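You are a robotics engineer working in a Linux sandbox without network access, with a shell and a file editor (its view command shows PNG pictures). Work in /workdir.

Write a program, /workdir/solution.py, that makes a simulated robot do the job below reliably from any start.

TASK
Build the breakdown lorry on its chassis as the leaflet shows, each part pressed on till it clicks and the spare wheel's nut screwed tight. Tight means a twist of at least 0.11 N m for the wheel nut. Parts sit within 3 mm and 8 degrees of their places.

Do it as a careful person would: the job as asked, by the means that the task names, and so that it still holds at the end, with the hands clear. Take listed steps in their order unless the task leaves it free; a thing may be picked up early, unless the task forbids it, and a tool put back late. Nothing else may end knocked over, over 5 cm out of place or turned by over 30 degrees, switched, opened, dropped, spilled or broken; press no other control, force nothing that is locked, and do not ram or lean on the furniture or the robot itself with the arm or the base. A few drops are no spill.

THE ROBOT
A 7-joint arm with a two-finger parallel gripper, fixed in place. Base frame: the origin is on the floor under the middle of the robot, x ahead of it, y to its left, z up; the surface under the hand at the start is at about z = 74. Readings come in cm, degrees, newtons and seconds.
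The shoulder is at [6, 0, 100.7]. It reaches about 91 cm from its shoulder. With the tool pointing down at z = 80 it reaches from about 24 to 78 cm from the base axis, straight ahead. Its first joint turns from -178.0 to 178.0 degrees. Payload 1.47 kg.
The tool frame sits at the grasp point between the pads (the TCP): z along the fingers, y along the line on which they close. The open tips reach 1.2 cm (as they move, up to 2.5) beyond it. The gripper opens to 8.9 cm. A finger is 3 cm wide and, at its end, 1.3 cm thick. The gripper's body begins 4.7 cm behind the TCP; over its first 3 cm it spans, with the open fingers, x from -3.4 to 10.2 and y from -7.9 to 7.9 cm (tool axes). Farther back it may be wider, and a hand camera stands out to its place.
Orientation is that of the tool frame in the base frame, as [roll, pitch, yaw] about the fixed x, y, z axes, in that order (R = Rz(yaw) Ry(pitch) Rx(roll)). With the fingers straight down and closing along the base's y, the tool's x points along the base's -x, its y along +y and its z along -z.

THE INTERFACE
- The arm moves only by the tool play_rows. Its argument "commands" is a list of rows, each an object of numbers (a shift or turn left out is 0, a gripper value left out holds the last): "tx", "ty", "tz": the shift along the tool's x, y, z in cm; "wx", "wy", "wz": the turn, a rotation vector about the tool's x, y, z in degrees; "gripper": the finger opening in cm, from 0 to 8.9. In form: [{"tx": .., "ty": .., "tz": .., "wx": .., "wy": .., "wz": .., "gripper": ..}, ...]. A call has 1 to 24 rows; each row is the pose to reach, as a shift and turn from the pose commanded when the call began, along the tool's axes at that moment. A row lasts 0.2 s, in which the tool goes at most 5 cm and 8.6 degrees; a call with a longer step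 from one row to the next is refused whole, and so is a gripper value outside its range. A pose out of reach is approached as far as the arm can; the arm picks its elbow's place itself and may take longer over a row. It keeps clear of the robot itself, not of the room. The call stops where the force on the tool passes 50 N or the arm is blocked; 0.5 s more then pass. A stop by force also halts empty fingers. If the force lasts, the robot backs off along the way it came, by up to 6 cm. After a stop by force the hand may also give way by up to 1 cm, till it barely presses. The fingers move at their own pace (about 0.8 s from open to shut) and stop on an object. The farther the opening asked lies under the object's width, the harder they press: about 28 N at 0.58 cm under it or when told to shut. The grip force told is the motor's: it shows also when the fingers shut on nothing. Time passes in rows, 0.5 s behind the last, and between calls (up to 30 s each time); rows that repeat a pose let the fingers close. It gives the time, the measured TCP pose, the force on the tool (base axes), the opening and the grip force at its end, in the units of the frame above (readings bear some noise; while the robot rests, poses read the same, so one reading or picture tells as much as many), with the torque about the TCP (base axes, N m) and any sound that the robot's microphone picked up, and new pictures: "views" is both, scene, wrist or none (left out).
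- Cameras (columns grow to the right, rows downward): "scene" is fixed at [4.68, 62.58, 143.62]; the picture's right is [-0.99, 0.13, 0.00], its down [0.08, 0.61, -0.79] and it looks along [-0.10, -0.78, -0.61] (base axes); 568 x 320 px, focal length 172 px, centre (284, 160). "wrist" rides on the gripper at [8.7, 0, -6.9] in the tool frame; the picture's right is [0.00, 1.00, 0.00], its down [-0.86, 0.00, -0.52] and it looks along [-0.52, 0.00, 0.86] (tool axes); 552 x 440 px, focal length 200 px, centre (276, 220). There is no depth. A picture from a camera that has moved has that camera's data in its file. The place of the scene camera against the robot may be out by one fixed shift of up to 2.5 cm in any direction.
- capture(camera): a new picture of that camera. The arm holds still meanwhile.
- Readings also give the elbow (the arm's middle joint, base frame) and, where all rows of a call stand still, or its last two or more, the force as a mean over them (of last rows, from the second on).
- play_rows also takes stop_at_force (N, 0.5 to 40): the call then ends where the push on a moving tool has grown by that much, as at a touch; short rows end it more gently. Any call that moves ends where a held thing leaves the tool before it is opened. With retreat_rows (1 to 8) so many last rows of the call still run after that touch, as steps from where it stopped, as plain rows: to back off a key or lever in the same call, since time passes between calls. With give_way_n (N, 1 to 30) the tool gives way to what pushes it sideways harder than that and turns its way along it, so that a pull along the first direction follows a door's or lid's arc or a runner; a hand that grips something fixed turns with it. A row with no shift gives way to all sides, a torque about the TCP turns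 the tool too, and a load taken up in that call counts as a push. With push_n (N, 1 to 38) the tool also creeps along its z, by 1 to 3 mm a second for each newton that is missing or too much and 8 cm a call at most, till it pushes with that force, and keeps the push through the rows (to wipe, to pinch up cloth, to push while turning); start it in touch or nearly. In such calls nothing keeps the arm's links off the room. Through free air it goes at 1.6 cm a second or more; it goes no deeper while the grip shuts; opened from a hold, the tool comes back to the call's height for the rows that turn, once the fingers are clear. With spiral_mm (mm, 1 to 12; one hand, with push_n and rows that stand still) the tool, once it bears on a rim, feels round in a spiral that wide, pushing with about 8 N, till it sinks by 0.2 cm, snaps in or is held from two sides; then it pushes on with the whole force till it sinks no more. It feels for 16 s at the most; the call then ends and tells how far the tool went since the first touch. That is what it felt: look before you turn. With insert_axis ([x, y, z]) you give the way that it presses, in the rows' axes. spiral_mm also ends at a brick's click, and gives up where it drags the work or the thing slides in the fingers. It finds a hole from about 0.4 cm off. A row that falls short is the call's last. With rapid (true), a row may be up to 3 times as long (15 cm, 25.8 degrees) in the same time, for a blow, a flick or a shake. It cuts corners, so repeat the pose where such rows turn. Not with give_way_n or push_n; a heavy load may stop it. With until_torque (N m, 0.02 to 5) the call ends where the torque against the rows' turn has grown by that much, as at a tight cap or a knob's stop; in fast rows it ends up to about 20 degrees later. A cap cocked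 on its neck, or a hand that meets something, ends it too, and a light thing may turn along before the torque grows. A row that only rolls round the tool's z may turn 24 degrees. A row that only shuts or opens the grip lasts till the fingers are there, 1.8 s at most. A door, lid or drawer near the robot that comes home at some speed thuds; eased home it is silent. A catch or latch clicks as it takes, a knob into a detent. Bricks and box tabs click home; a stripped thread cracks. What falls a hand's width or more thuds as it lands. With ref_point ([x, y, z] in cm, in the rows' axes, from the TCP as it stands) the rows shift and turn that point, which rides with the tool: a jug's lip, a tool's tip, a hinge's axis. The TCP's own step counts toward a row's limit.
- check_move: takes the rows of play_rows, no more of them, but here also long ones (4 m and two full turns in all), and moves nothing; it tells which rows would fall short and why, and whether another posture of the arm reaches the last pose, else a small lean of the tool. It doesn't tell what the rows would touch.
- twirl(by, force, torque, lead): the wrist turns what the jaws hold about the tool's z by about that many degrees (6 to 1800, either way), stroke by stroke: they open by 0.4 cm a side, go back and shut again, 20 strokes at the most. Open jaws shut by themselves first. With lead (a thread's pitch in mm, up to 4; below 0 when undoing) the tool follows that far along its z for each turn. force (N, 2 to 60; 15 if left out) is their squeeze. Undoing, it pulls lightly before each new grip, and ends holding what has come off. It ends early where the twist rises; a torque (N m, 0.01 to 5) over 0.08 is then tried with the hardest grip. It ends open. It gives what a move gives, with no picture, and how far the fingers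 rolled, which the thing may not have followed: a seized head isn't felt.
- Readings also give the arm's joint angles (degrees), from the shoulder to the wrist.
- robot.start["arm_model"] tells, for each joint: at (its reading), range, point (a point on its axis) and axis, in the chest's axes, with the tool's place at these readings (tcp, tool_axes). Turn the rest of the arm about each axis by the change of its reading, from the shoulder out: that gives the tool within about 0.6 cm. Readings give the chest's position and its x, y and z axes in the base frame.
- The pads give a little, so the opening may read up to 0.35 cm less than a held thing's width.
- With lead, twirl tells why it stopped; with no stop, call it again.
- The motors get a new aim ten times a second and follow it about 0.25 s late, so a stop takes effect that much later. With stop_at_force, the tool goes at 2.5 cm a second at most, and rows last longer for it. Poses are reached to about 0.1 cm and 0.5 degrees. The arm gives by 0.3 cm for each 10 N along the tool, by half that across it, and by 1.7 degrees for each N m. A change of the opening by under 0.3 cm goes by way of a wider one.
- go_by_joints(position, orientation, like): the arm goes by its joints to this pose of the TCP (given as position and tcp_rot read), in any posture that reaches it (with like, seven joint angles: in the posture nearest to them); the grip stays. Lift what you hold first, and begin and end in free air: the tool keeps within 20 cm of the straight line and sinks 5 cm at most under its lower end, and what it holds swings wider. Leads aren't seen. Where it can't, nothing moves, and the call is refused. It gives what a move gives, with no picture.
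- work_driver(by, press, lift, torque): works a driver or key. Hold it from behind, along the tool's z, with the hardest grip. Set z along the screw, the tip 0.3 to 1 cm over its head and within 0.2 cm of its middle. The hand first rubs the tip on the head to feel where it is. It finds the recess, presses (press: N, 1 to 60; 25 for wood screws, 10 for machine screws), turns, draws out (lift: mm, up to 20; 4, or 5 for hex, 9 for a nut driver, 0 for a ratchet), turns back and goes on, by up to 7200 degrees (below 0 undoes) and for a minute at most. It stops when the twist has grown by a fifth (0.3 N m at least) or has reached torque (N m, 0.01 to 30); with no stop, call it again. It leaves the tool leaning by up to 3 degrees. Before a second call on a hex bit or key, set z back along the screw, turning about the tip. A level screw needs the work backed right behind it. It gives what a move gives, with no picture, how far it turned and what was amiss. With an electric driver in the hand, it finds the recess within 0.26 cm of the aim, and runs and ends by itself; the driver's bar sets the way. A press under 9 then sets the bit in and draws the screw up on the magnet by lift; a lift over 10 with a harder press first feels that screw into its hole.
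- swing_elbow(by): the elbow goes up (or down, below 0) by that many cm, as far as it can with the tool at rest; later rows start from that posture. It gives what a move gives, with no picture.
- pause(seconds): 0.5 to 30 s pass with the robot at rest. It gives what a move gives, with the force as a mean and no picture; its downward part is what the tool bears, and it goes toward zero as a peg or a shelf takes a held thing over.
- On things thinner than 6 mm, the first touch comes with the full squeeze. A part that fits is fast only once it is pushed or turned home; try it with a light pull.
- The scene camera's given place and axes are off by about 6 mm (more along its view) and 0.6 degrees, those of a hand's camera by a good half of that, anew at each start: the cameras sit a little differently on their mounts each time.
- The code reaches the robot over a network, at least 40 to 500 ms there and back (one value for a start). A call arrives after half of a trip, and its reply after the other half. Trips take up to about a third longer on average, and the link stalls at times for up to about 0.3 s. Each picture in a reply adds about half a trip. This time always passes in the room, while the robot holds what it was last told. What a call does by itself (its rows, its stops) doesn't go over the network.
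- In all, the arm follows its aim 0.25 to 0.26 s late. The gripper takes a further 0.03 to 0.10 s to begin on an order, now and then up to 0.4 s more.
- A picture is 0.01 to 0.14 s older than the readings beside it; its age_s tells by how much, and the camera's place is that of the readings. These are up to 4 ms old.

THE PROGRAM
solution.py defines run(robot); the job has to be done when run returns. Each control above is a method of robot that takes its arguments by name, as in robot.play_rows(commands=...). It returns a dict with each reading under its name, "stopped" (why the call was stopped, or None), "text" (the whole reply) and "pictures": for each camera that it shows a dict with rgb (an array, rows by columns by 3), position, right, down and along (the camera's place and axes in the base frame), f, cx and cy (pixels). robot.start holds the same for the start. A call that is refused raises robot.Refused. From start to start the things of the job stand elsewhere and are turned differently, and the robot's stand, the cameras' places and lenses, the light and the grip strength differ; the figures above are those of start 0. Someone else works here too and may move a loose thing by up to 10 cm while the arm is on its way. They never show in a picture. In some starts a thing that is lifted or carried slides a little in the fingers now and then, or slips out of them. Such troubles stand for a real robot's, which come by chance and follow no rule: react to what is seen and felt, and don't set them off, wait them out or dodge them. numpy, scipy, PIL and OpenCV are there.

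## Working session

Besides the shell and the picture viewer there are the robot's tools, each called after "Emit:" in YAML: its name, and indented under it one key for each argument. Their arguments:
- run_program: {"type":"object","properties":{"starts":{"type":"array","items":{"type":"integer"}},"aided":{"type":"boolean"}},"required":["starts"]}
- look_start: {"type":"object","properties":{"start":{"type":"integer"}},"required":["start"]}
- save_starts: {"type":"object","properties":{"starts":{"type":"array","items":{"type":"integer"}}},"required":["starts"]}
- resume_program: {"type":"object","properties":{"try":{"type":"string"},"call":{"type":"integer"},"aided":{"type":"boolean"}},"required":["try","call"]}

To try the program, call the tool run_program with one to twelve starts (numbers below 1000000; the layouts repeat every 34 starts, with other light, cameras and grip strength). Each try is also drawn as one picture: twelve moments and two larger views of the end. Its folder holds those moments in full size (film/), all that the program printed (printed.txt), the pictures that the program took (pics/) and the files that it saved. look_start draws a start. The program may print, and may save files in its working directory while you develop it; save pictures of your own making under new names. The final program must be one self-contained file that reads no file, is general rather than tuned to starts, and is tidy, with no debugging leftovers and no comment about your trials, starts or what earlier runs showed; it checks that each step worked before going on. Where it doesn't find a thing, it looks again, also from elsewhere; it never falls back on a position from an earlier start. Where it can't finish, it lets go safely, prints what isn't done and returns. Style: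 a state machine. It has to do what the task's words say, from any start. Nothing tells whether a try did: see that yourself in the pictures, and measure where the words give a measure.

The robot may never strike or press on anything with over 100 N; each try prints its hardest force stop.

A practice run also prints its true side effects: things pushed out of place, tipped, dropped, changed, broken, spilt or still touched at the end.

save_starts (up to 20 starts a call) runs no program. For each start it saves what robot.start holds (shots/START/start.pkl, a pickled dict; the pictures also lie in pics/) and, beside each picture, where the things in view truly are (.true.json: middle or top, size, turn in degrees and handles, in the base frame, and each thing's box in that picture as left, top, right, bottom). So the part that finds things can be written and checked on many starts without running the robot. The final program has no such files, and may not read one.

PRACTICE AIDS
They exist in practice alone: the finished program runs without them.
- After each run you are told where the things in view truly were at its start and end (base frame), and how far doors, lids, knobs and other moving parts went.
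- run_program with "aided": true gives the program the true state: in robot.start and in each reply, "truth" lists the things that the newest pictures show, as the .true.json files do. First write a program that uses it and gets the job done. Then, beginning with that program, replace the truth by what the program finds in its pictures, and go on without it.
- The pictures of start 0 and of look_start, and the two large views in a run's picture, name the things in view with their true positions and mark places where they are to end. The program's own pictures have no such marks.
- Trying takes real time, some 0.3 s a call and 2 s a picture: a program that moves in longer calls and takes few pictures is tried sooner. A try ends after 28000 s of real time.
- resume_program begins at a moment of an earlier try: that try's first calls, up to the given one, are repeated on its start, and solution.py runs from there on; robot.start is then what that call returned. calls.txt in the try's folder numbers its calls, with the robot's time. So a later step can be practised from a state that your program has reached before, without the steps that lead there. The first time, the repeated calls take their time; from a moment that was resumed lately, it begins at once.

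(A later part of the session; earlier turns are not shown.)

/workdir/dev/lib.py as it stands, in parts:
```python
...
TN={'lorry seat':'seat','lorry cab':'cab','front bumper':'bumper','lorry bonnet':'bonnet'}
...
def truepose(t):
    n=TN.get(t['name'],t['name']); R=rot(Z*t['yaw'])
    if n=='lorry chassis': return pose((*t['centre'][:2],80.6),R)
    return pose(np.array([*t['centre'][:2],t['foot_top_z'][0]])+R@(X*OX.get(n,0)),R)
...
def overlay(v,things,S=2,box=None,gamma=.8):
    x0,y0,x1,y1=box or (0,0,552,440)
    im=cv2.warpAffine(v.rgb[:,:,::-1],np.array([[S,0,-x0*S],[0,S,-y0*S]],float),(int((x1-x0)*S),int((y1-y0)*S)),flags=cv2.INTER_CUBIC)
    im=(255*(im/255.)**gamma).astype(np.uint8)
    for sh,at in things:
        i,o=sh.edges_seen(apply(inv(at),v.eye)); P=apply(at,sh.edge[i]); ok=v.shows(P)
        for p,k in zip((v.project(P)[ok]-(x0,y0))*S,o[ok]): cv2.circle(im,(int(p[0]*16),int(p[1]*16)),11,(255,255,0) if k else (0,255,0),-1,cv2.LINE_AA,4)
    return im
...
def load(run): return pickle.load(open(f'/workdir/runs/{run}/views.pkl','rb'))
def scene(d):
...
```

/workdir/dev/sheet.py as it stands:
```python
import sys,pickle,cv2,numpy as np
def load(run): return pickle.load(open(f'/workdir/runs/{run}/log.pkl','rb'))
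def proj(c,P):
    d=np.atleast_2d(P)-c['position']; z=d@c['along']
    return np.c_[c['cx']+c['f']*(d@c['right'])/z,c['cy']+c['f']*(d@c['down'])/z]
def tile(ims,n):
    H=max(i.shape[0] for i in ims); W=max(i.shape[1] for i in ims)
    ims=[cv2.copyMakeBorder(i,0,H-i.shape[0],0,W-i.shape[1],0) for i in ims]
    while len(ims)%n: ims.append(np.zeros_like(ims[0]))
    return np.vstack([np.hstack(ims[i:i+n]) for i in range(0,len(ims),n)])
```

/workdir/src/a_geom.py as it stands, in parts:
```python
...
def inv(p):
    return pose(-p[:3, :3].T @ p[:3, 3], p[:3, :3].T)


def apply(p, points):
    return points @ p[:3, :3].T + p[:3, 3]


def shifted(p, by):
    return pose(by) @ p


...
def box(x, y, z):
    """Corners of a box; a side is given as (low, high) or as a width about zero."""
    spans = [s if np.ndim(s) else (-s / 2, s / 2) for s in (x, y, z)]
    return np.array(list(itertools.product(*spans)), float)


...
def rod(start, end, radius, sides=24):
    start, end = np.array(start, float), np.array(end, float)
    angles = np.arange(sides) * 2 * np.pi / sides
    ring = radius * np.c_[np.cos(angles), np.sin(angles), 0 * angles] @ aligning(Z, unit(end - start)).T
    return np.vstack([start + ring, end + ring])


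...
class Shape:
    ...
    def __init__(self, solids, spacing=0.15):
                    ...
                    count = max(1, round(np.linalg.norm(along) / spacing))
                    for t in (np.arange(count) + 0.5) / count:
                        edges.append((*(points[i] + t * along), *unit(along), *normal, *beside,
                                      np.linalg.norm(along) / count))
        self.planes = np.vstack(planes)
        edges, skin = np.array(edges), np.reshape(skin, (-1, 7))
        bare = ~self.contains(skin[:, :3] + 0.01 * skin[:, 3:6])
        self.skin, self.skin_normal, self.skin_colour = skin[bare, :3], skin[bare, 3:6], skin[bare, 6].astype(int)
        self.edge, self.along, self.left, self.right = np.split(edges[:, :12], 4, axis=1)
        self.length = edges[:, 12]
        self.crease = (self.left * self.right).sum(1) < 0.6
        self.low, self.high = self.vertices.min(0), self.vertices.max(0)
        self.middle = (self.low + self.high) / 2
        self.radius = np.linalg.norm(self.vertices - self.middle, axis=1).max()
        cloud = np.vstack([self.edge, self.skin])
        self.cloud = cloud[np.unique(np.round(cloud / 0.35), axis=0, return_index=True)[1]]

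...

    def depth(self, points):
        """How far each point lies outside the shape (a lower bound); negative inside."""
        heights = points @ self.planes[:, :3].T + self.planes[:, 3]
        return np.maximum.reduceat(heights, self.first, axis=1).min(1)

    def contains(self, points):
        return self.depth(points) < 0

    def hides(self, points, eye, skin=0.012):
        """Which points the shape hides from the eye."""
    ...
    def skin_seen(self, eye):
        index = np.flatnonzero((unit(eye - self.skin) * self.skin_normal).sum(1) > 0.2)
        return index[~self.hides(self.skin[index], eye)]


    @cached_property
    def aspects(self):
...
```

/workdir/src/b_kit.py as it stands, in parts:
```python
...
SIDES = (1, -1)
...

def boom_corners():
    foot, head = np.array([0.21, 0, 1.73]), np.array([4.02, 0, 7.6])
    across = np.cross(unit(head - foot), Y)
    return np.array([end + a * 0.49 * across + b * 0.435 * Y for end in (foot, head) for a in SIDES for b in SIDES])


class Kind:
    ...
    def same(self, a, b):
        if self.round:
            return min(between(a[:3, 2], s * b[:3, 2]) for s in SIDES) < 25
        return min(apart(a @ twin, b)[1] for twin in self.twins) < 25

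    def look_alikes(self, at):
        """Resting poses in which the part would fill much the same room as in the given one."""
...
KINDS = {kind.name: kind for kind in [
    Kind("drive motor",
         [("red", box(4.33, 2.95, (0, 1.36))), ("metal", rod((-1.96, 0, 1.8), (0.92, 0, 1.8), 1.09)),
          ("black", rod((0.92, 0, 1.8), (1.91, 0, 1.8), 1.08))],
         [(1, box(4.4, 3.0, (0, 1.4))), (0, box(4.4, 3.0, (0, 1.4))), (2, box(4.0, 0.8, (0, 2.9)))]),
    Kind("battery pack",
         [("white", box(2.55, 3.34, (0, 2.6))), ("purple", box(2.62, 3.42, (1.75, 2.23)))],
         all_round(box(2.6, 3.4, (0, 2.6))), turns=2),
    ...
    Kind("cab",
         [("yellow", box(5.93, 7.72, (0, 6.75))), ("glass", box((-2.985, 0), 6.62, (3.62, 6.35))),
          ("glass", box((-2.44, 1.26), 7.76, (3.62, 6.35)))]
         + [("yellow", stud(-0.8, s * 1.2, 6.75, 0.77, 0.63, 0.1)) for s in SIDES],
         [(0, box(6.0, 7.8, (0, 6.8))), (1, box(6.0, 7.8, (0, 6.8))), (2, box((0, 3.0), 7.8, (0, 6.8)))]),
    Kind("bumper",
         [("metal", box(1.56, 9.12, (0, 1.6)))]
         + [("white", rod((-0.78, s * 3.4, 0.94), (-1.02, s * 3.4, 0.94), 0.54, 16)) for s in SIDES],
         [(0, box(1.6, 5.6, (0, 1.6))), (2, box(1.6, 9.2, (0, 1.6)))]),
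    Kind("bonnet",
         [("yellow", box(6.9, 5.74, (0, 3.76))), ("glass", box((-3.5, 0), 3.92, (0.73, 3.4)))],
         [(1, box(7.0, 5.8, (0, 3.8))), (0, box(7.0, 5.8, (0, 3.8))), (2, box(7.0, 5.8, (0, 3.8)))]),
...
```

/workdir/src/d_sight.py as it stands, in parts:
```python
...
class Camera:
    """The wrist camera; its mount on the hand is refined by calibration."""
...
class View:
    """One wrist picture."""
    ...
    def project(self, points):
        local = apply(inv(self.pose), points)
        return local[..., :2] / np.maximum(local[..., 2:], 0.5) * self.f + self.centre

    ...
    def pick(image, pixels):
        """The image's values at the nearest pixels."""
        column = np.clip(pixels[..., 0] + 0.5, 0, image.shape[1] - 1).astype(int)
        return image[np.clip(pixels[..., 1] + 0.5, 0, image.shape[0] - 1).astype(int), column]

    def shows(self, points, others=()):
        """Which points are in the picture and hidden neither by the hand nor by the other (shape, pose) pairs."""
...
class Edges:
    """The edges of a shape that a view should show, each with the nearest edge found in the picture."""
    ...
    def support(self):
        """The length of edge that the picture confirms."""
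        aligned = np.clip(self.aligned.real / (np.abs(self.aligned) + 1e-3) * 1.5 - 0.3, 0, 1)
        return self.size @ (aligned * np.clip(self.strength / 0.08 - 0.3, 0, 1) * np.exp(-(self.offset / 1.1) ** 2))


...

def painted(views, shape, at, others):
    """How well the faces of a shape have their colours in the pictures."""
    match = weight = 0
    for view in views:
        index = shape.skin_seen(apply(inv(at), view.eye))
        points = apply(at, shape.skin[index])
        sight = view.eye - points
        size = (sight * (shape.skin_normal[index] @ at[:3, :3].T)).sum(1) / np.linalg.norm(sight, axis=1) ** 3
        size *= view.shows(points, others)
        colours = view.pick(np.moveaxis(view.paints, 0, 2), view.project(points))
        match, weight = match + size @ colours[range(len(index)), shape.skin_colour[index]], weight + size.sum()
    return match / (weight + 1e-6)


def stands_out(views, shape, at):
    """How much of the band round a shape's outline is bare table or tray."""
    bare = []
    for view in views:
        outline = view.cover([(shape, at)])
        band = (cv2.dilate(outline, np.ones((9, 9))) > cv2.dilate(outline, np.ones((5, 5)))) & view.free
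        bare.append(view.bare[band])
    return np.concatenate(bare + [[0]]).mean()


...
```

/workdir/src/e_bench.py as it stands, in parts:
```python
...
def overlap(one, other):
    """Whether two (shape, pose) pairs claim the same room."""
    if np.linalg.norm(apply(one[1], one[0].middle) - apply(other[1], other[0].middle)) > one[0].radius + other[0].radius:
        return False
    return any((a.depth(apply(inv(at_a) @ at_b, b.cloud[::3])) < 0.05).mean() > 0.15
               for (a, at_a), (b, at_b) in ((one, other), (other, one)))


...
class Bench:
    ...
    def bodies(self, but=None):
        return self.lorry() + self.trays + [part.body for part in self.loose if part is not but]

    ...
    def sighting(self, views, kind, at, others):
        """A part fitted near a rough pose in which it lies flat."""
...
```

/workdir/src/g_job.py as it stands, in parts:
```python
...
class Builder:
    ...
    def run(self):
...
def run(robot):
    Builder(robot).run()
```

```bash
cd /workdir && f() { grep -v "grip>\|snap\|release>\|^t: " runs/011_start$1/trace.txt | cut -c1-230; }; echo 19; f 19 | tail -30; echo 22; f 22 | grep -A12 "bumper try 1"; echo 25; f 25 | grep -A14 "light bar try 1"
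```

```text
19
[124 327s] locate>prepare  views 2 scores [0.78 0.73 0.47 0.47] up 1.00 est-true [ 0.02 -0.02 -0.  ] -0.5 tilt 0
[124 327s] prepare>approach final True w 6.0 q 1.99 lean 0 tip [ 0.   -0.    5.45]
     held [ 0.03 -0.01  0.11 -0.01  0.33 -0.  ] 0.68
[133 346s] align>press chassis [0.   0.01 0.05] est-true [ 0.01 -0.06  0.1 ] 0.1 tilt 0
[138 354s] press>release off [ 0.03 -0.02  0.07] F [-1.7 -0.7  3. ]
[140 357s] choose>locate ==== bumper try 1
[146 383s] locate>prepare  views 4 scores [0.78 0.77 0.75 0.75] up -1.00 est-true [-0.01  0.02  1.6 ] 0.7 tilt 0
[146 383s] prepare>approach final False w 1.6 q 0.00 lean 30 tip [ 0.   -0.63  0.29]
     held [-0.19  0.    0.1   0.    0.62  0.  ] 0.54
[158 415s] align>set_down chassis [0. 0. 0.] mid-true [ 0.03 -0.    0.24] tilt 90
     ! 160 set_down TOUCH9 None [1.0, -0.3, 1.4] [53.2, 39.22, 79.87]  
[162 422s] set_down>choose 
[162 422s] choose>locate ==== bumper try 1
[164 431s] locate>choose -bumper +bumper[61.43 21.45 74.8 ]up-1.0s0.51
[164 431s] choose>locate ==== bumper try 2
[166 440s] locate>choose -bumper +bumper[ 30.86 -13.13  74.8 ]up1.0s0.47
[166 440s] choose>locate ==== bumper try 3
[168 450s] locate>choose -bumper +bumper[ 43.18 -24.02  74.8 ]up-1.0s0.52
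[168 450s] choose>locate ==== bumper try 4
[170 459s] locate>choose -bumper +bumper[62.42 -5.21 74.8 ]up1.0s0.50
[170 459s] choose>locate ==== bumper try 5
[174 471s] locate>choose  views 2 scores [0.37 0.35 0.35 0.33] up 0.51 mid-true [  7.33 -41.45  -4.02] tilt 90
[174 471s] choose>locate ==== bumper try 6
[180 497s] locate>choose  views 4 scores [0.33 0.32 0.28 0.27] up -1.00 mid-true [  7.93 -41.51  -4.2 ] tilt 90
[180 497s] choose>locate ==== bumper try 7
[186 526s] locate>choose  views 4 scores [0.34 0.34 0.33 0.31] up 1.00 mid-true [  7.99 -41.57  -4.2 ] tilt 90
[186 526s] choose>locate ==== bumper try 8
[192 554s] locate>choose  views 4 scores [0.27 0.27 0.26 0.26] up 1.00 mid-true [  8.02 -41.21  -4.2 ] tilt 90
[192 554s] choose RAISED Unfinished('the bumper could not be mounted')
[192 554s] give_up>None 
22
[126 364s] choose>locate ==== bumper try 1
[132 395s] locate>prepare  views 4 scores [0.64 0.64 0.64 0.63] up -1.00 est-true [-0.02 -0.    1.6 ] 179.4 tilt 0
[132 395s] prepare>approach final False w 1.6 q 0.00 lean 30 tip [ 0.   -0.63  0.29]
     held [-0.04 -0.    0.08  0.   -0.12  0.  ] 0.43
[144 431s] align>set_down chassis [0. 0. 0.] mid-true [-0.14 -0.3   0.01] tilt 90
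[148 440s] set_down>choose 
[148 440s] choose>locate ==== bumper try 1
[156 470s] locate>prepare  views 4 scores [0.53 0.52 0.5  0.49] up 0.00 mid-true [-0.08  0.02 -0.01] tilt 90
[156 470s] prepare>approach final False w 1.6 q 0.00 lean 50 tip [0.   0.29 0.45]
[166 498s] carry RAISED Blocked('the arm fell short')
[167 500s] recover>carry 
     held [ 0.08 -0.01  0.08 -0.01  1.05 -0.  ] 0.57
[168 502s] align>set_down chassis [0. 0. 0.] mid-true [-0.09  0.04  0.05] tilt 170
     ! 170 set_down TOUCH9 None [0.7, -1.0, 0.9] [32.27, 57.9, 77.43]  
[172 510s] set_down>choose 
[172 510s] choose>locate ==== bumper try 2
[176 522s] locate>prepare +exhaust stack[80.66 37.26 74.77]up-0.0s0.52 views 2 scores [0.63 0.59 0.58] up -0.05 mid-true [-0.18 -0.15 -0.28] tilt 180
[176 522s] prepare>approach final False w 1.6 q 0.00 lean 30 tip [ 0.74 -0.03  0.8 ]
     held [-0.08  0.01 -0.1   0.   -0.01  0.  ] 0.56
25
[310 995s] choose>locate ==== light bar try 1
[314 1010s] locate>choose  views 2 scores [0.36 0.32 0.26 0.16] up -1.00 est-true [-4.73 36.87  1.48] -84.0 tilt 0
[314 1010s] choose>locate ==== light bar try 2
[316 1016s] locate>prepare  views 2 scores [0.49 0.36 0.33 0.  ] up 1.00 est-true [-4.17 36.51 -0.4 ] 87.6 tilt 0
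[316 1016s] prepare>choose 
[316 1016s] choose>locate ==== light bar try 3
[318 1029s] locate>prepare  views 2 scores [0.55 0.   0.   0.  ] up 1.00 est-true [-3.93 36.34 -0.4 ] 88.1 tilt 0
[318 1029s] prepare>choose 
[318 1029s] choose>locate ==== light bar try 4
[321 1044s] locate>choose  views 3 scores [0.38 0.3  0.27 0.21] up -0.00 est-true [-5.12 36.61  0.35] -88.6 tilt 0
[321 1044s] choose>locate ==== light bar try 5
     ! 324 locate stopped in row 17: the arm was blocked (hand on something outside); the commanded pose is now the measured one None [-3.3, -0.1, 4.7] [56.76, 5.52, 87.94]  
[324 1058s] locate RAISED Blocked('stopped in row 17: the arm was blocked (hand on something outside); the commanded pose is now the measured one')
[325 1060s] recover>choose 
[325 1060s] choose>locate ==== light bar try 7
```

```bash
cd /workdir && cat >> dev/lib.py <<'E'
def grid(ims,n):
    ims=list(ims); ims+=[ims[0]*0]*(-len(ims)%n)
    return np.vstack([np.hstack(ims[i:i+n]) for i in range(0,len(ims),n)])
def crop(v,point,radius,size=200,label='',things=()):
    c=v.project(np.array(point,float)); h=radius*v.f/max(apply(inv(v.pose),np.array(point,float))[2],3)
    im=cv2.resize(overlay(v,things,size/2/h,(*(c-h),*(c+h)),.75),(size,size))
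    cv2.putText(im,label,(2,11),0,.38,(255,0,255),1); return im
def light_view(d):
    cam=Camera(); cam.mount=d['mount']
    return View(cam,dict(rgb=cv2.imdecode(d['jpg'],1),f=d['f'],cx=276,cy=220),d['tool'],d['gap'])
def true_of(d,name): return [t for t in d['truth'] or [] if TN.get(t['name'],t['name'])==name]
E
cat > dev/show.py <<'E'
# show.py kind ncol size run:lo-hi[:state] ...   crops round the true place
from lib import *
name=sys.argv[1]; ims=[]
for a in sys.argv[4:]:
    run,rng,*st=a.split(':'); lo,hi=map(int,rng.split('-'))
    for d in load(run):
        if lo<=d['call']<=hi and (not st or d['state'] in st):
            v=light_view(d)
            for t in true_of(d,name)[:1]:
                if v.shows(np.array([t['centre']],float))[0]: ims.append(crop(v,t['centre'],KINDS[name].shape.radius*1.15,int(sys.argv[3]),f"{run[9:]} {d['call']} t{t['tilt']} y{t['yaw']:.0f}"))
cv2.imwrite('/tmp/o.png',grid(ims,int(sys.argv[2])))
E
export OPENBLAS_NUM_THREADS=1; python dev/show.py bonnet 6 250 011_start0:141-193:locate:approach 011_start12:196-226:locate:approach
```

```text
(no output)
```

View /tmp/o.png

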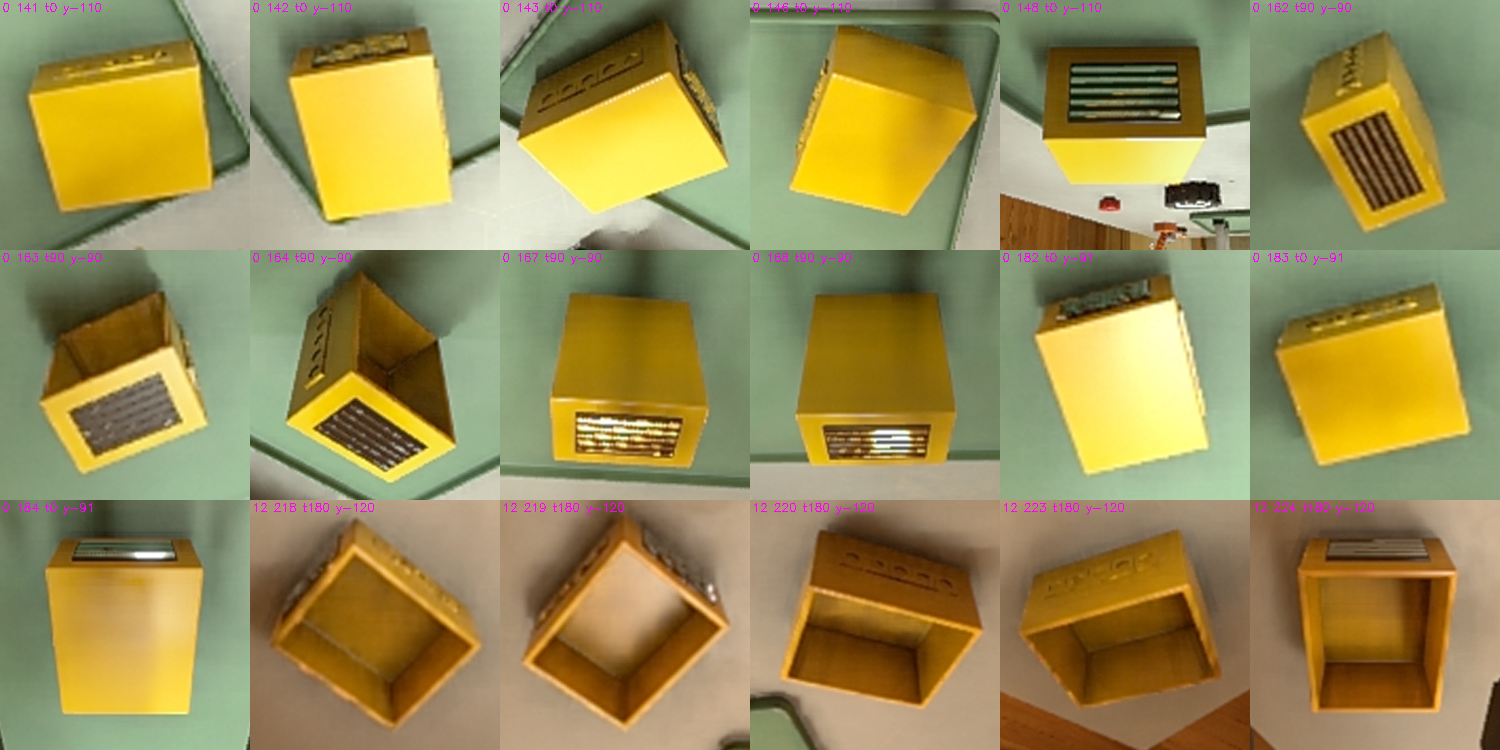

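```bash
cd /workdir && export OPENBLAS_NUM_THREADS=1; python dev/show.py bumper 5 300 011_start19:141-147:locate:approach 011_start19:163-166:locate 011_start22:149-190:locate:approach; cp /tmp/o.png /tmp/o1.png;  python dev/show.py cab 6 250 011_start14:139-166:locate:approach:dropped:align
```

```text
(no output)
```

View /tmp/o1.png

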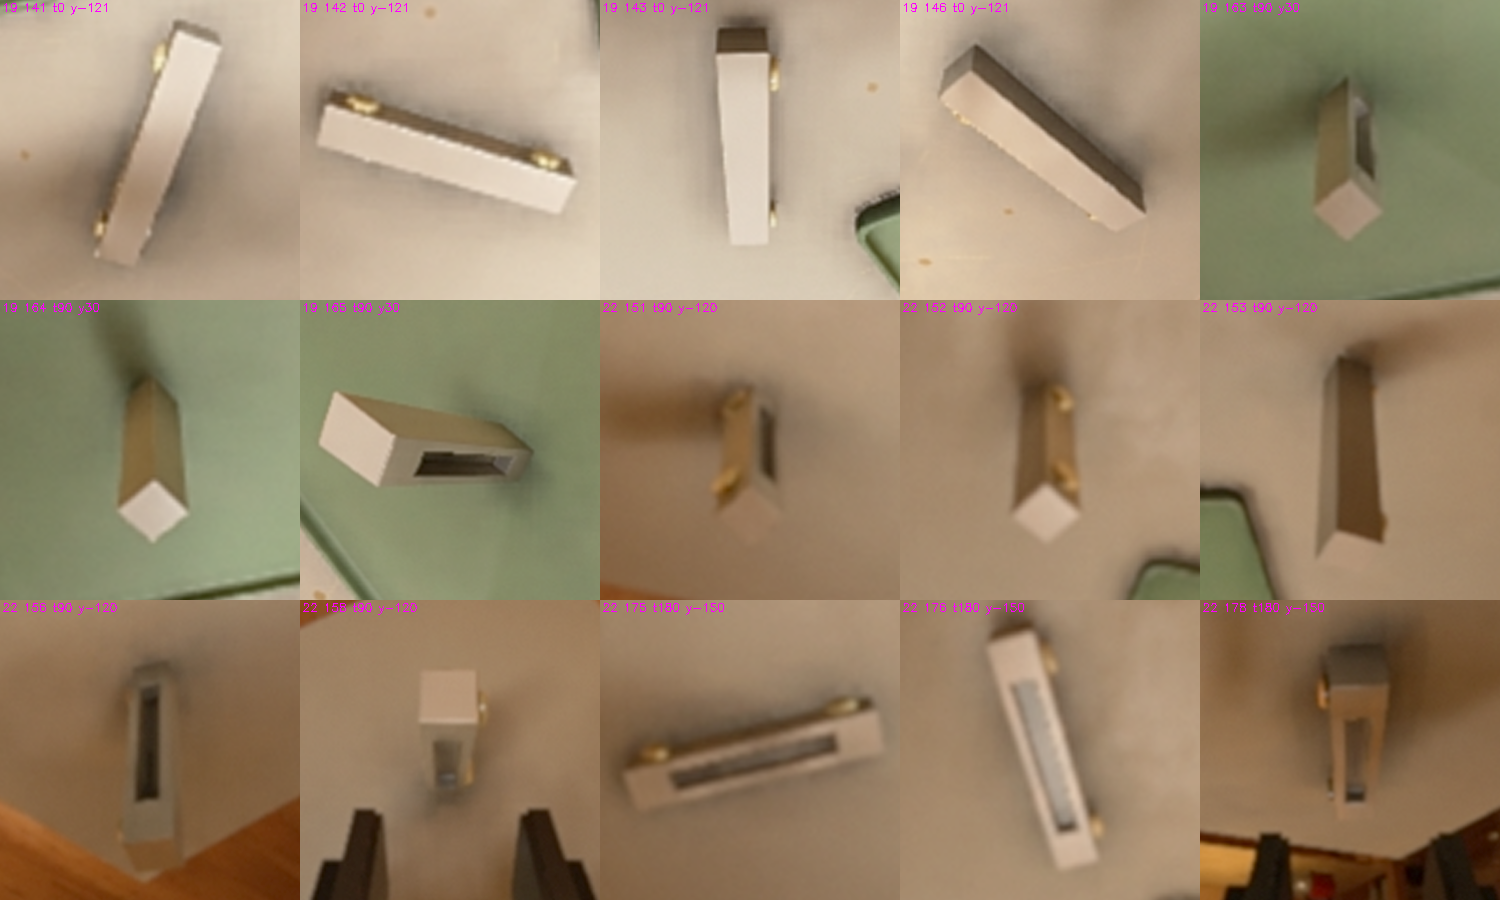

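View /tmp/o.png

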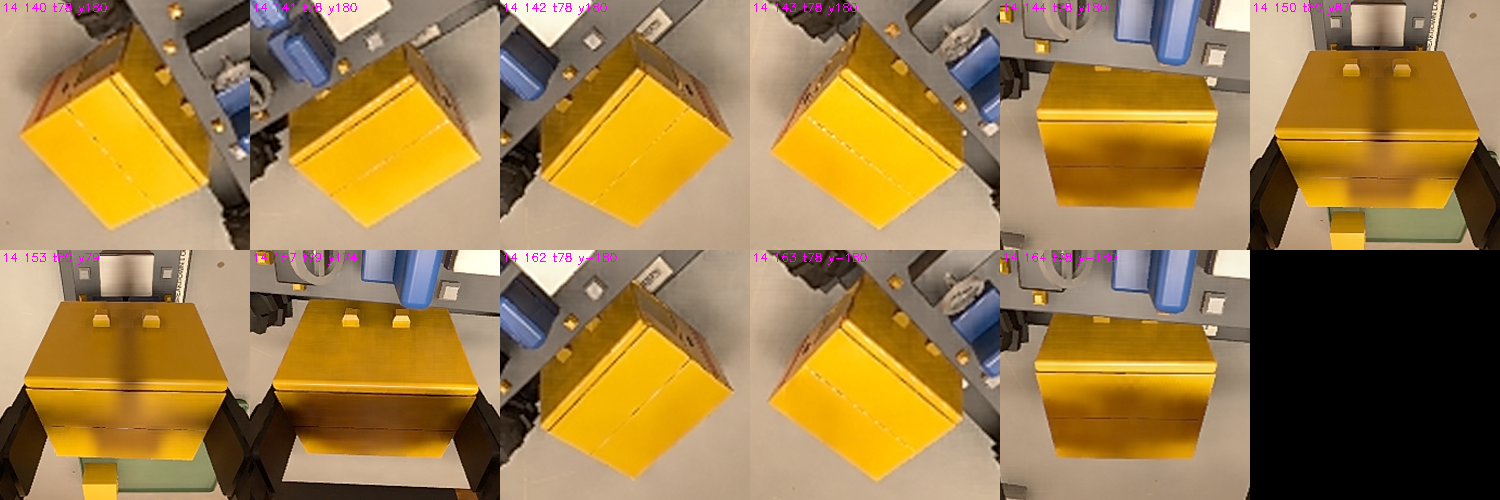

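```bash
cd /workdir && for s in 0 12 14 19 22 25; do echo == $s; grep -n -B3 -A3 "LEFT\|thud" runs/011_start$s/trace.txt | grep -v "RAISED\|choose>\|grip>" | cut -c1-200 | sed 's/stopped in row \([0-9]*\): the held thing left the tool; the commanded pose is now the measured one/row\1/' ; done; echo; grep -h "align>press" runs/011_*/trace.txt | sed 's/.*est-true//' | grep -v align | tr -d '[]' | awk '{ if ($1*$1+$2*$2>0.02 || $3*$3>0.03 || $6>1) print }'
```

```text
== 0
== 12
== 14
61-[129 352s] locate>prepare  views 2 scores [0.73 0.65 0.49 0.48] up 1.00 est-true [-0.03  0.01 -0.  ] 0.2 tilt 0
62-[129 352s] prepare>approach final True w 6.0 q 1.80 lean 0 tip [ 0.   -0.    5.45]
64:     ! 138 carry row12 thud [-1.1, -0.8, 0.3] [48.54, 5.87, 93.36] LEFT 
66-[141 384s] dropped>choose -cab +cab[48.42  4.77 77.69]up1.0s0.62
== 19
== 22
== 25

  0.01 -0.08  0.23 -179.7 tilt 1
 -0.05  0.02  0.36 0.1 tilt 6
 -0.07 -0.05  0.29 0.0 tilt 0
 -0.11  0.03 -0.55 0.1 tilt 1
 0.05 0.14 0.3  -0.3 tilt 2
 0.06 0.   0.52 -0.3 tilt 3
  0.15 -0.01 -0.04 0.0 tilt 1
```

```bash
cd /workdir && grep -h -B1 -A1 " -[a-z]\| +[a-z]" runs/011_start{0,12,14,25}/trace.txt | grep "locate>\|search>\|dropped>" | grep " -[a-z]\| +[a-z]" | cut -c1-200; grep -h "survey>" runs/011_*/trace.txt; sed -n '/bonnet try 1/,/bonnet try 3/p' runs/011_start12/trace.txt | head -20 | cut -c1-200
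```

```text
[101 279s] locate>prepare -bumper +bumper[35.3  17.09 74.8 ]up1.0s0.74 views 2 scores [0.74 0.53 0.53 0.51] up 1.00 est-true [-0.02 -0.01 -0.04] -0.3 tilt 0
[108 305s] locate>choose -seat +seat[45.5  25.38 76.38]up1.0s0.75
[141 384s] dropped>choose -cab +cab[48.42  4.77 77.69]up1.0s0.62
[16 79s] locate>prepare +light bar[57.67 11.5  74.94]up-1.0s0.58 views 2 scores [0.77 0.72 0.63 0.62] up 1.00 est-true [-0.05  0.02 -0.  ] -0.3 tilt 0
[35 121s] locate>prepare -light bar views 2 scores [0.65 0.57 0.45 0.42] up 1.00 est-true [-0.03  0.01 -0.  ] -0.8 tilt 0
[90 243s] locate>prepare +light bar[57.16 10.44 74.94]up-1.0s0.46 views 2 scores [0.74 0.57 0.56 0.52] up 1.00 est-true [-0.   -0.01 -0.  ] -0.8 tilt 0
[105 280s] locate>prepare -light bar +light bar[58.56 12.84 74.94]up-1.0s0.46 views 2 scores [0.76 0.72 0.52 0.49] up 1.00 est-true [ 0.02 -0.02  0.  ] -0.6 tilt 0
[149 399s] locate>prepare -light bar +light bar[62.15 40.36 75.34]up-1.0s0.48 views 4 scores [0.64 0.64 0.6  0.6 ] up -1.00 est-true [0.03 0.08 3.76] -0.4 tilt 0
[172 469s] locate>choose -light bar +light bar[58.34 11.41 74.94]up-1.0s0.52 views 4 scores [0.25 0.25 0.23 0.2 ] up -0.00 mid-true [6.67 2.3  0.14] tilt 90
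[174 477s] locate>choose -bonnet +bonnet[46.03 27.4  77.88]up0.0s0.70
[180 499s] locate>prepare -light bar +light bar[58.06 11.27 74.94]up-1.0s0.47 views 4 scores [0.68 0.68 0.55 0.54] up 0.00 mid-true [ 0.02  0.01 -0.02] tilt 90
[188 528s] locate>prepare -light bar views 4 scores [0.68 0.68 0.54 0.54] up 0.00 mid-true [ 0.01  0.02 -0.02] tilt 90
[196 557s] locate>prepare +light bar[55.72 11.29 74.94]up-1.0s0.46 views 4 scores [0.67 0.67 0.55 0.55] up 0.00 mid-true [ 0.02  0.04 -0.02] tilt 90
[14 48s] survey>choose [61.99 -7.01 80.57] -89.9 mount [-0.19  0.    0.24  0.12  0.37  0.11] missing []
[14 46s] survey>choose [62.    2.98 80.59] -90.1 mount [-0.06 -0.04 -0.65  0.01 -0.08 -0.07] missing []
[14 45s] survey>choose [57.02  2.98 80.55] -90.1 mount [-0.42 -0.17  0.52 -0.07  0.15 -0.05] missing []
[14 51s] survey>choose [62.01  7.98 80.58] -90.0 mount [-0.18 -0.34  0.43 -0.15  0.08  0.07] missing []
[14 52s] survey>choose [57.02  7.99 80.58] -89.9 mount [ 0.08 -0.35  0.31  0.24  0.08 -0.07] missing ['exhaust stack']
[14 52s] survey>choose [57.   -2.02 80.61] -90.3 mount [-0.31  0.08  0.78 -0.11  0.33  0.09] missing ['light bar']
[140 378s] choose>locate ==== bonnet try 1
[146 406s] locate>prepare  views 4 scores [0.65 0.64 0.63 0.62] up -1.00 est-true [0.05 0.05 3.76] -0.4 tilt 0
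[146 406s] prepare>approach final False w 7.0 q 0.00 lean 40 tip [ 0.   -0.02  1.3 ]
[153 425s] grip>carry gap 7.0 force 26.5
     held [-0.08 -0.    0.15 -0.01  0.74  0.01] 0.75
[155 432s] align>set_down chassis [0. 0. 0.] mid-true [-0.06 -0.05  0.03] tilt 80
     ! 157 set_down TOUCH9 None [-0.3, -0.2, -0.4] [36.47, 53.78, 78.74]  
[159 439s] set_down>choose 
[159 439s] choose>locate ==== bonnet try 1
[165 461s] locate>prepare  views 4 scores [0.58 0.58 0.56 0.56] up 0.00 mid-true [0.01 0.03 0.07] tilt 90
[165 461s] prepare>approach final False w 7.0 q 0.00 lean 30 tip [0.   0.51 2.2 ]
[173 481s] grip>carry gap 7.02 force 26.7
     held [-0.1   0.01  0.04 -0.   -0.85 -0.  ] 0.83
[175 489s] align>set_down chassis [0. 0. 0.] mid-true [-0.02 -0.    0.  ] tilt 180
     ! 177 set_down TOUCH8 None [0.7, 0.5, 1.3] [39.42, 51.96, 77.15]  
[179 496s] set_down>choose 
[179 496s] choose>locate ==== bonnet try 1
[187 523s] locate>prepare  views 4 scores [0.47 0.47 0.46 0.46] up -1.00 
[187 523s] prepare>approach final False w 7.0 q 0.00 lean 30 tip [0.   0.36 1.27]
[190 534s] approach>choose 
```

```bash
cd /workdir && export OPENBLAS_NUM_THREADS=1; python dev/show.py "crane post" 7 210 011_start0:295-337:locate:approach:align:release; cp /tmp/o.png /tmp/o1.png;  python dev/show.py "light bar" 7 210 011_start0:240-258 011_start25:1-14; python - <<'E'
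import cv2,numpy as np
cv2.imwrite('/tmp/o.png',np.vstack([cv2.imread('/tmp/o1.png'),cv2.imread('/tmp/o.png')]))
E
```

```text
(no output)
```

View /tmp/o.png

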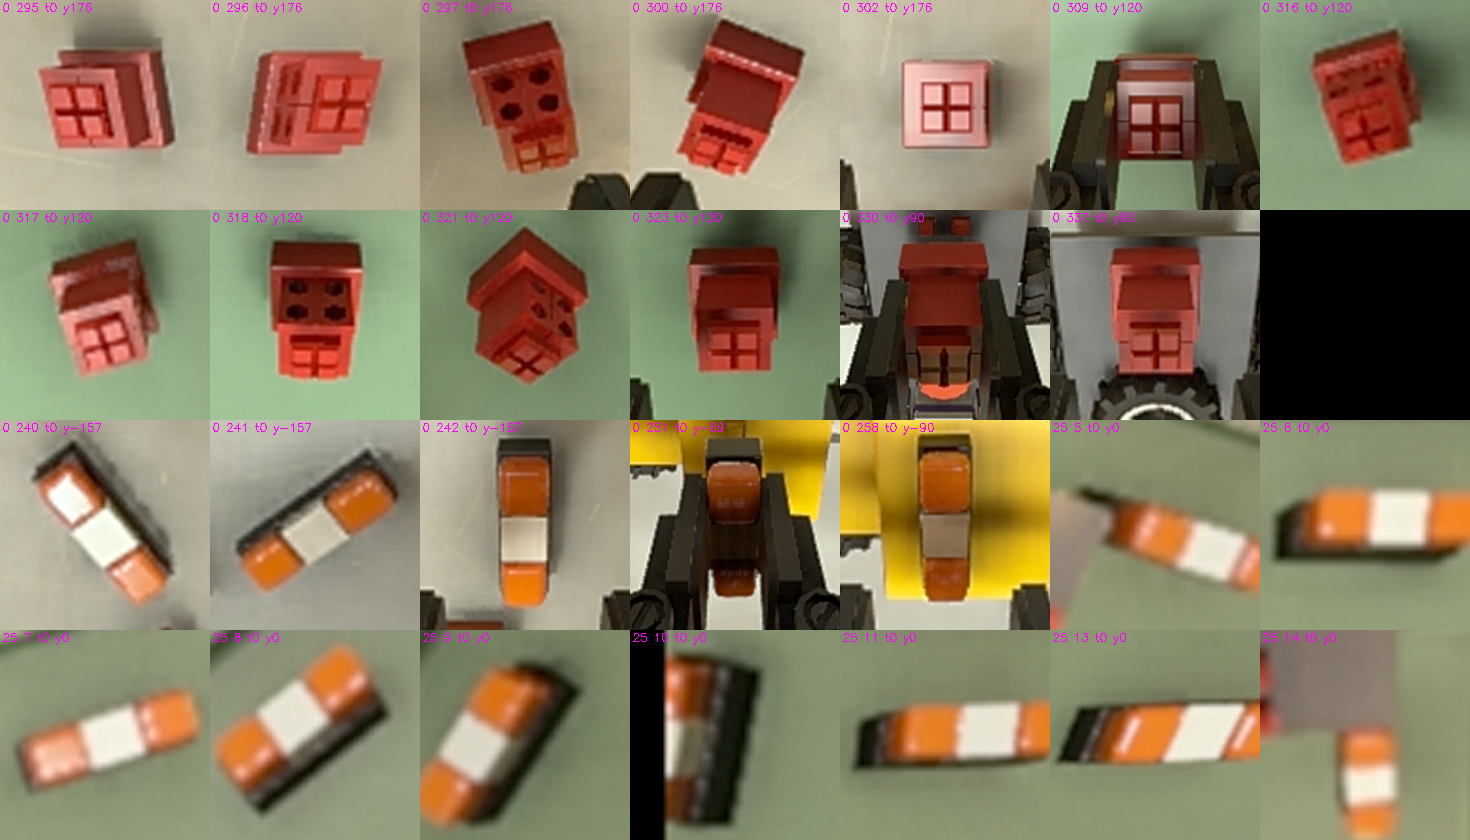

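```bash
cd /workdir && cat > /tmp/ed.py <<'E'
def sub(f,a,b,n=1):
    f='/workdir/'+f; s=open(f).read(); assert s.count(a)>=1 and (n==0 or s.count(a)==n),(f,a,s.count(a)); open(f,'w').write(s.replace(a,b))
def between(f,a,b,new):
    f='/workdir/'+f; s=open(f).read(); i=s.index(a); j=s.index(b,i) if b else len(s); open(f,'w').write(s[:i]+new+s[j:])
E
python - <<'E'
import sys; sys.path.insert(0,'/tmp')
from ed import *
sub('src/a_geom.py','''        self.edge, self.along, self.left, self.right = np.split(edges[:, :12], 4, axis=1)
''','''        edges = edges[~self._seams(edges[:, :3], edges[:, 6:9], edges[:, 9:12])]
        self.edge, self.along, self.left, self.right = np.split(edges[:, :12], 4, axis=1)
''')
sub('src/a_geom.py','''    def depth(self, points):''','''    def _seams(self, points, left, right):
        """Which edge samples lie where two solids meet flush."""
        buried = [self.contains(points + 0.004 * (a - b)) for a, b in ((left, right), (right, left))]
        square = np.abs((left * right).sum(1)) < 0.1
        return square & (buried[0] != buried[1]) & ~self.contains(points + 0.004 * (left + right))

    def depth(self, points):''')
sub('src/a_geom.py','''        return index[~self.hides(self.skin[index], eye)]


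    @cached''','''        return index[~self.hides(self.skin[index], eye)]

    @cached''')
sub('src/b_kit.py','''def boom_corners():''','''def shell(colour, x, y, z, wall=0.27):
    """A box that is open underneath."""
    height = (0, z - wall)
    return ([(colour, box(x, y, (z - wall, z)))] + [(colour, box(x, (s * (y / 2 - wall), s * y / 2), height)) for s in SIDES]
            + [(colour, box((s * (x / 2 - wall), s * x / 2), y - 2 * wall, height)) for s in SIDES])


def socket(colour, x, y):
    return colour, box(x, y, (-0.015, 0.1))


def boom_corners():''')
sub('src/b_kit.py','''("black", rod((0.92, 0, 1.8), (1.91, 0, 1.8), 1.08))],''','''("black", rod((0.92, 0, 1.8), (1.91, 0, 1.8), 1.08)), socket("red", 3.2, 1.6)],''')
sub('src/b_kit.py','''("purple", box(2.62, 3.42, (1.75, 2.23)))],''','''("purple", box(2.62, 3.42, (1.75, 2.23))), socket("white", 1.6, 2.4)],''')
sub('src/b_kit.py','''[("yellow", box(5.93, 7.72, (0, 6.75))), ("glass", box((-2.985, 0), 6.62, (3.62, 6.35))),
          ("glass", box((-2.44, 1.26), 7.76, (3.62, 6.35)))]
''','''shell("yellow", 5.93, 7.72, 6.75) + [("glass", box((-2.985, -2.9), 6.62, (3.62, 6.35)))]
         + [("glass", box((-2.44, 1.26), (s * 3.8, s * 3.88), (3.62, 6.35))) for s in SIDES]
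''')
sub('src/b_kit.py','''[("metal", box(1.56, 9.12, (0, 1.6)))]
         + [("white", rod(''','''[("metal", box(1.56, 9.12, (0, 1.6))), socket("metal", 0.8, 6.0)]
         + [("yellow", rod(''')
sub('src/b_kit.py','''[("yellow", box(6.9, 5.74, (0, 3.76))), ("glass", box((-3.5, 0), 3.92, (0.73, 3.4)))],''','''shell("yellow", 6.9, 5.74, 3.76) + [("glass", box((-3.5, -3.4), 3.92, (0.73, 3.4)))],''')
between('src/d_sight.py','def painted(','def stands_out','''def patches(view, shape, at, others):
    """For the face samples that a view shows: their area in pixels, how well each has its paint, how bare each looks."""
    index = shape.skin_seen(apply(inv(at), view.eye))
    index = index[view.shows(apply(at, shape.skin[index]), others)]
    points = apply(at, shape.skin[index])
    sight, pixels = view.eye - points, view.project(points)
    facing = (sight * (shape.skin_normal[index] @ at[:3, :3].T)).sum(1)
    colours = view.pick(np.moveaxis(view.paints, 0, 2), pixels)
    return (facing * (0.3 * view.f) ** 2 / np.linalg.norm(sight, axis=1) ** 3,
            colours[range(len(index)), shape.skin_colour[index]], view.pick(view.bare, pixels))


def painted(views, shape, at, others):
    """How well the faces of a shape have their colours in the pictures."""
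    area, match, _ = np.hstack([patches(view, shape, at, others) for view in views])
    return area @ match / (area.sum() + 1e-6)


''')
E
cat > dev/t_study.py <<'E'
# rivals' features for close pairs of views
from lib import *
out=[]
for run in sys.argv[2:]:
    L=load(run); i=0
    while i<len(L)-1:
        if not(L[i]['state']==L[i+1]['state']=='locate' and L[i+1]['call']-L[i]['call']<3): i+=1; continue
        j=i
        while j<len(L) and L[j]['state']=='locate' and j<i+4: j+=1
        V=[light_view(d) for d in L[i:i+2]]; _,B=scene(L[i+1]); d=L[i+1]; i=j
        for t in d['truth']:
            n=TN.get(t['name'],t['name'])
            if n not in KINDS or t['tilt'] or t['centre'][2]>80 or KINDS[n].round or t not in L[i-j+L.index(d) -1 if 0 else 0]['truth']+d['truth']: continue
            k=KINDS[n]; at=truepose(t); c=np.array(t['centre'])
            if not all(v.shows(apply(at,k.shape.vertices)).mean()>.9 and np.linalg.norm(v.eye-c)<33 for v in V): continue
            others=[b for b in B.bodies() if not overlap(b,(k.shape,at))]
            rows=[]
            for a in k.look_alikes(at):
                a=shifted(a,(apply(at,k.shape.middle)-apply(a,k.shape.middle))*(1,1,0)); s=B.sighting(V,k,a,others)
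                E=[Edges(v,k.shape,s.at,1.5,others) for v in V]
                rows.append((k.same(s.at,at),s.at[2,2],s.score,sum(e.support() for e in E),sum(e.size.sum() for e in E),np.hstack([patches(v,k.shape,s.at,others) for v in V])))
            out.append((run,d['call'],n,n==d['part'][0],rows))
pickle.dump(out,open(sys.argv[1],'wb'))
E
export OPENBLAS_NUM_THREADS=1; time (python dev/t_study.py /tmp/s1.pkl 010_start17 011_start0 011_start12 & python dev/t_study.py /tmp/s2.pkl 011_start14 011_start19 011_start22 011_start25; wait)
cat > /tmp/an.py <<'E'
import pickle,numpy as np
np.set_printoptions(precision=0,suppress=True,linewidth=200)
D=pickle.load(open('/tmp/s1.pkl','rb'))+pickle.load(open('/tmp/s2.pkl','rb'))
for c,lam,eps in [(.4,0,.2),(.4,.1,.2),(.4,.25,.2),(.25,.25,.2),(.4,.25,.5)]:
    print('c',c,'lam',lam,'eps',eps)
    for n in sorted({d[2] for d in D}):
        M=[];U=[]
        for run,call,k,tgt,rows in D:
            if k!=n: continue
            ev=np.array([r[3]-c*r[4]+lam*r[5][0]@(np.log(eps+r[5][1])-np.log(eps+r[5][2])) for r in rows]); ok=np.array([r[0] for r in rows]); up=np.array([r[1]>.9 for r in rows])
            if (~ok&up).any(): M.append(ev[ok].max()-ev[~ok&up].max())
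            if (~up).any(): U.append(ev[ok].max()-ev[~up].max())
        q=lambda M: np.percentile(M,[0,10,50]) if M else ''
        print('  ',n.ljust(14),len(U),'yaw',q(M),'tip',q(U))
E
python /tmp/an.py
```

```text
c 0.4 lam 0 eps 0.2
   battery pack   7 yaw [ 90.  94. 106.] tip [37. 44. 51.]
   bonnet         20 yaw [-30. -23.  -3.] tip [-36.  35. 109.]
   bumper         13 yaw [-9. -6.  0.] tip [-45. -25.   4.]
   cab            13 yaw [ 55.  74. 116.] tip [ 81. 204. 288.]
   crane jib      0 yaw [218. 230. 271.] tip 
   crane post     3 yaw [ 7.  9. 14.] tip [140. 157. 222.]
   dashboard      9 yaw [27. 29. 66.] tip [69. 73. 82.]
   drive motor    7 yaw [14. 16. 20.] tip [ 49.  67. 100.]
   exhaust stack  10 yaw  tip [ 85.  88. 113.]
   light bar      6 yaw  tip [30. 31. 48.]
   seat           0 yaw [39. 45. 60.] tip 
c 0.4 lam 0.1 eps 0.2
   battery pack   7 yaw [103. 105. 122.] tip [38. 45. 57.]
   bonnet         20 yaw [-30. -23.  17.] tip [ -9.  82. 162.]
   bumper         13 yaw [-6. -2.  8.] tip [-47. -28.   2.]
   cab            13 yaw [ 74.  94. 145.] tip [391. 428. 577.]
   crane jib      0 yaw [422. 436. 476.] tip 
   crane post     3 yaw [ 7. 10. 20.] tip [182. 200. 274.]
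   dashboard      9 yaw [ 39.  47. 106.] tip [ 83.  93. 116.]
   drive motor    7 yaw [35. 37. 57.] tip [140. 151. 164.]
   exhaust stack  10 yaw  tip [158. 168. 192.]
   light bar      6 yaw  tip [ 77.  77. 153.]
   seat           0 yaw [60. 69. 85.] tip 
c 0.4 lam 0.25 eps 0.2
   battery pack   7 yaw [110. 115. 145.] tip [39. 47. 66.]
   bonnet         20 yaw [-39. -30.  37.] tip [ 30. 133. 240.]
   bumper         13 yaw [-5. -0. 21.] tip [-50. -33.  -5.]
   cab            13 yaw [101. 125. 207.] tip [728. 807. 998.]
   crane jib      0 yaw [704. 714. 803.] tip 
   crane post     3 yaw [ 7. 12. 30.] tip [240. 262. 351.]
   dashboard      9 yaw [ 54.  54. 146.] tip [105. 106. 180.]
   drive motor    7 yaw [61. 70. 98.] tip [230. 245. 295.]
   exhaust stack  10 yaw  tip [234. 253. 320.]
   light bar      6 yaw  tip [145. 146. 272.]
   seat           0 yaw [ 70.  93. 122.] tip 
c 0.25 lam 0.25 eps 0.2
   battery pack   7 yaw [110. 115. 142.] tip [27. 35. 54.]
   bonnet         20 yaw [-36. -29.  35.] tip [-32.  67. 171.]
   bumper         13 yaw [-6.  0. 26.] tip [-62. -38. -11.]
   cab            13 yaw [102. 126. 221.] tip [720. 797. 999.]
   crane jib      0 yaw [702. 709. 822.] tip 
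   crane post     3 yaw [ 7. 12. 33.] tip [285. 308. 403.]
   dashboard      9 yaw [ 52.  53. 145.] tip [112. 113. 180.]
   drive motor    7 yaw [59. 70. 97.] tip [227. 250. 301.]
   exhaust stack  10 yaw  tip [245. 262. 330.]
   light bar      6 yaw  tip [149. 151. 283.]
   seat           0 yaw [ 72.  94. 123.] tip 
c 0.4 lam 0.25 eps 0.5
   battery pack   7 yaw [106. 109. 130.] tip [38. 46. 61.]
   bonnet         20 yaw [-32. -26.  24.] tip [  4. 111. 190.]
   bumper         13 yaw [-6.  3. 13.] tip [-48. -30.  -1.]
   cab            13 yaw [ 87. 110. 168.] tip [519. 545. 731.]
   crane jib      0 yaw [517. 524. 591.] tip 
   crane post     3 yaw [ 7. 11. 24.] tip [200. 219. 298.]
   dashboard      9 yaw [ 46.  50. 123.] tip [ 90.  99. 139.]
   drive motor    7 yaw [44. 49. 72.] tip [167. 183. 210.]
   exhaust stack  10 yaw  tip [182. 195. 227.]
   light bar      6 yaw  tip [ 97.  98. 198.]
   seat           0 yaw [ 66.  78. 101.] tip 
real	2m26.270s
user	3m15.488s
sys	1m18.597s
```

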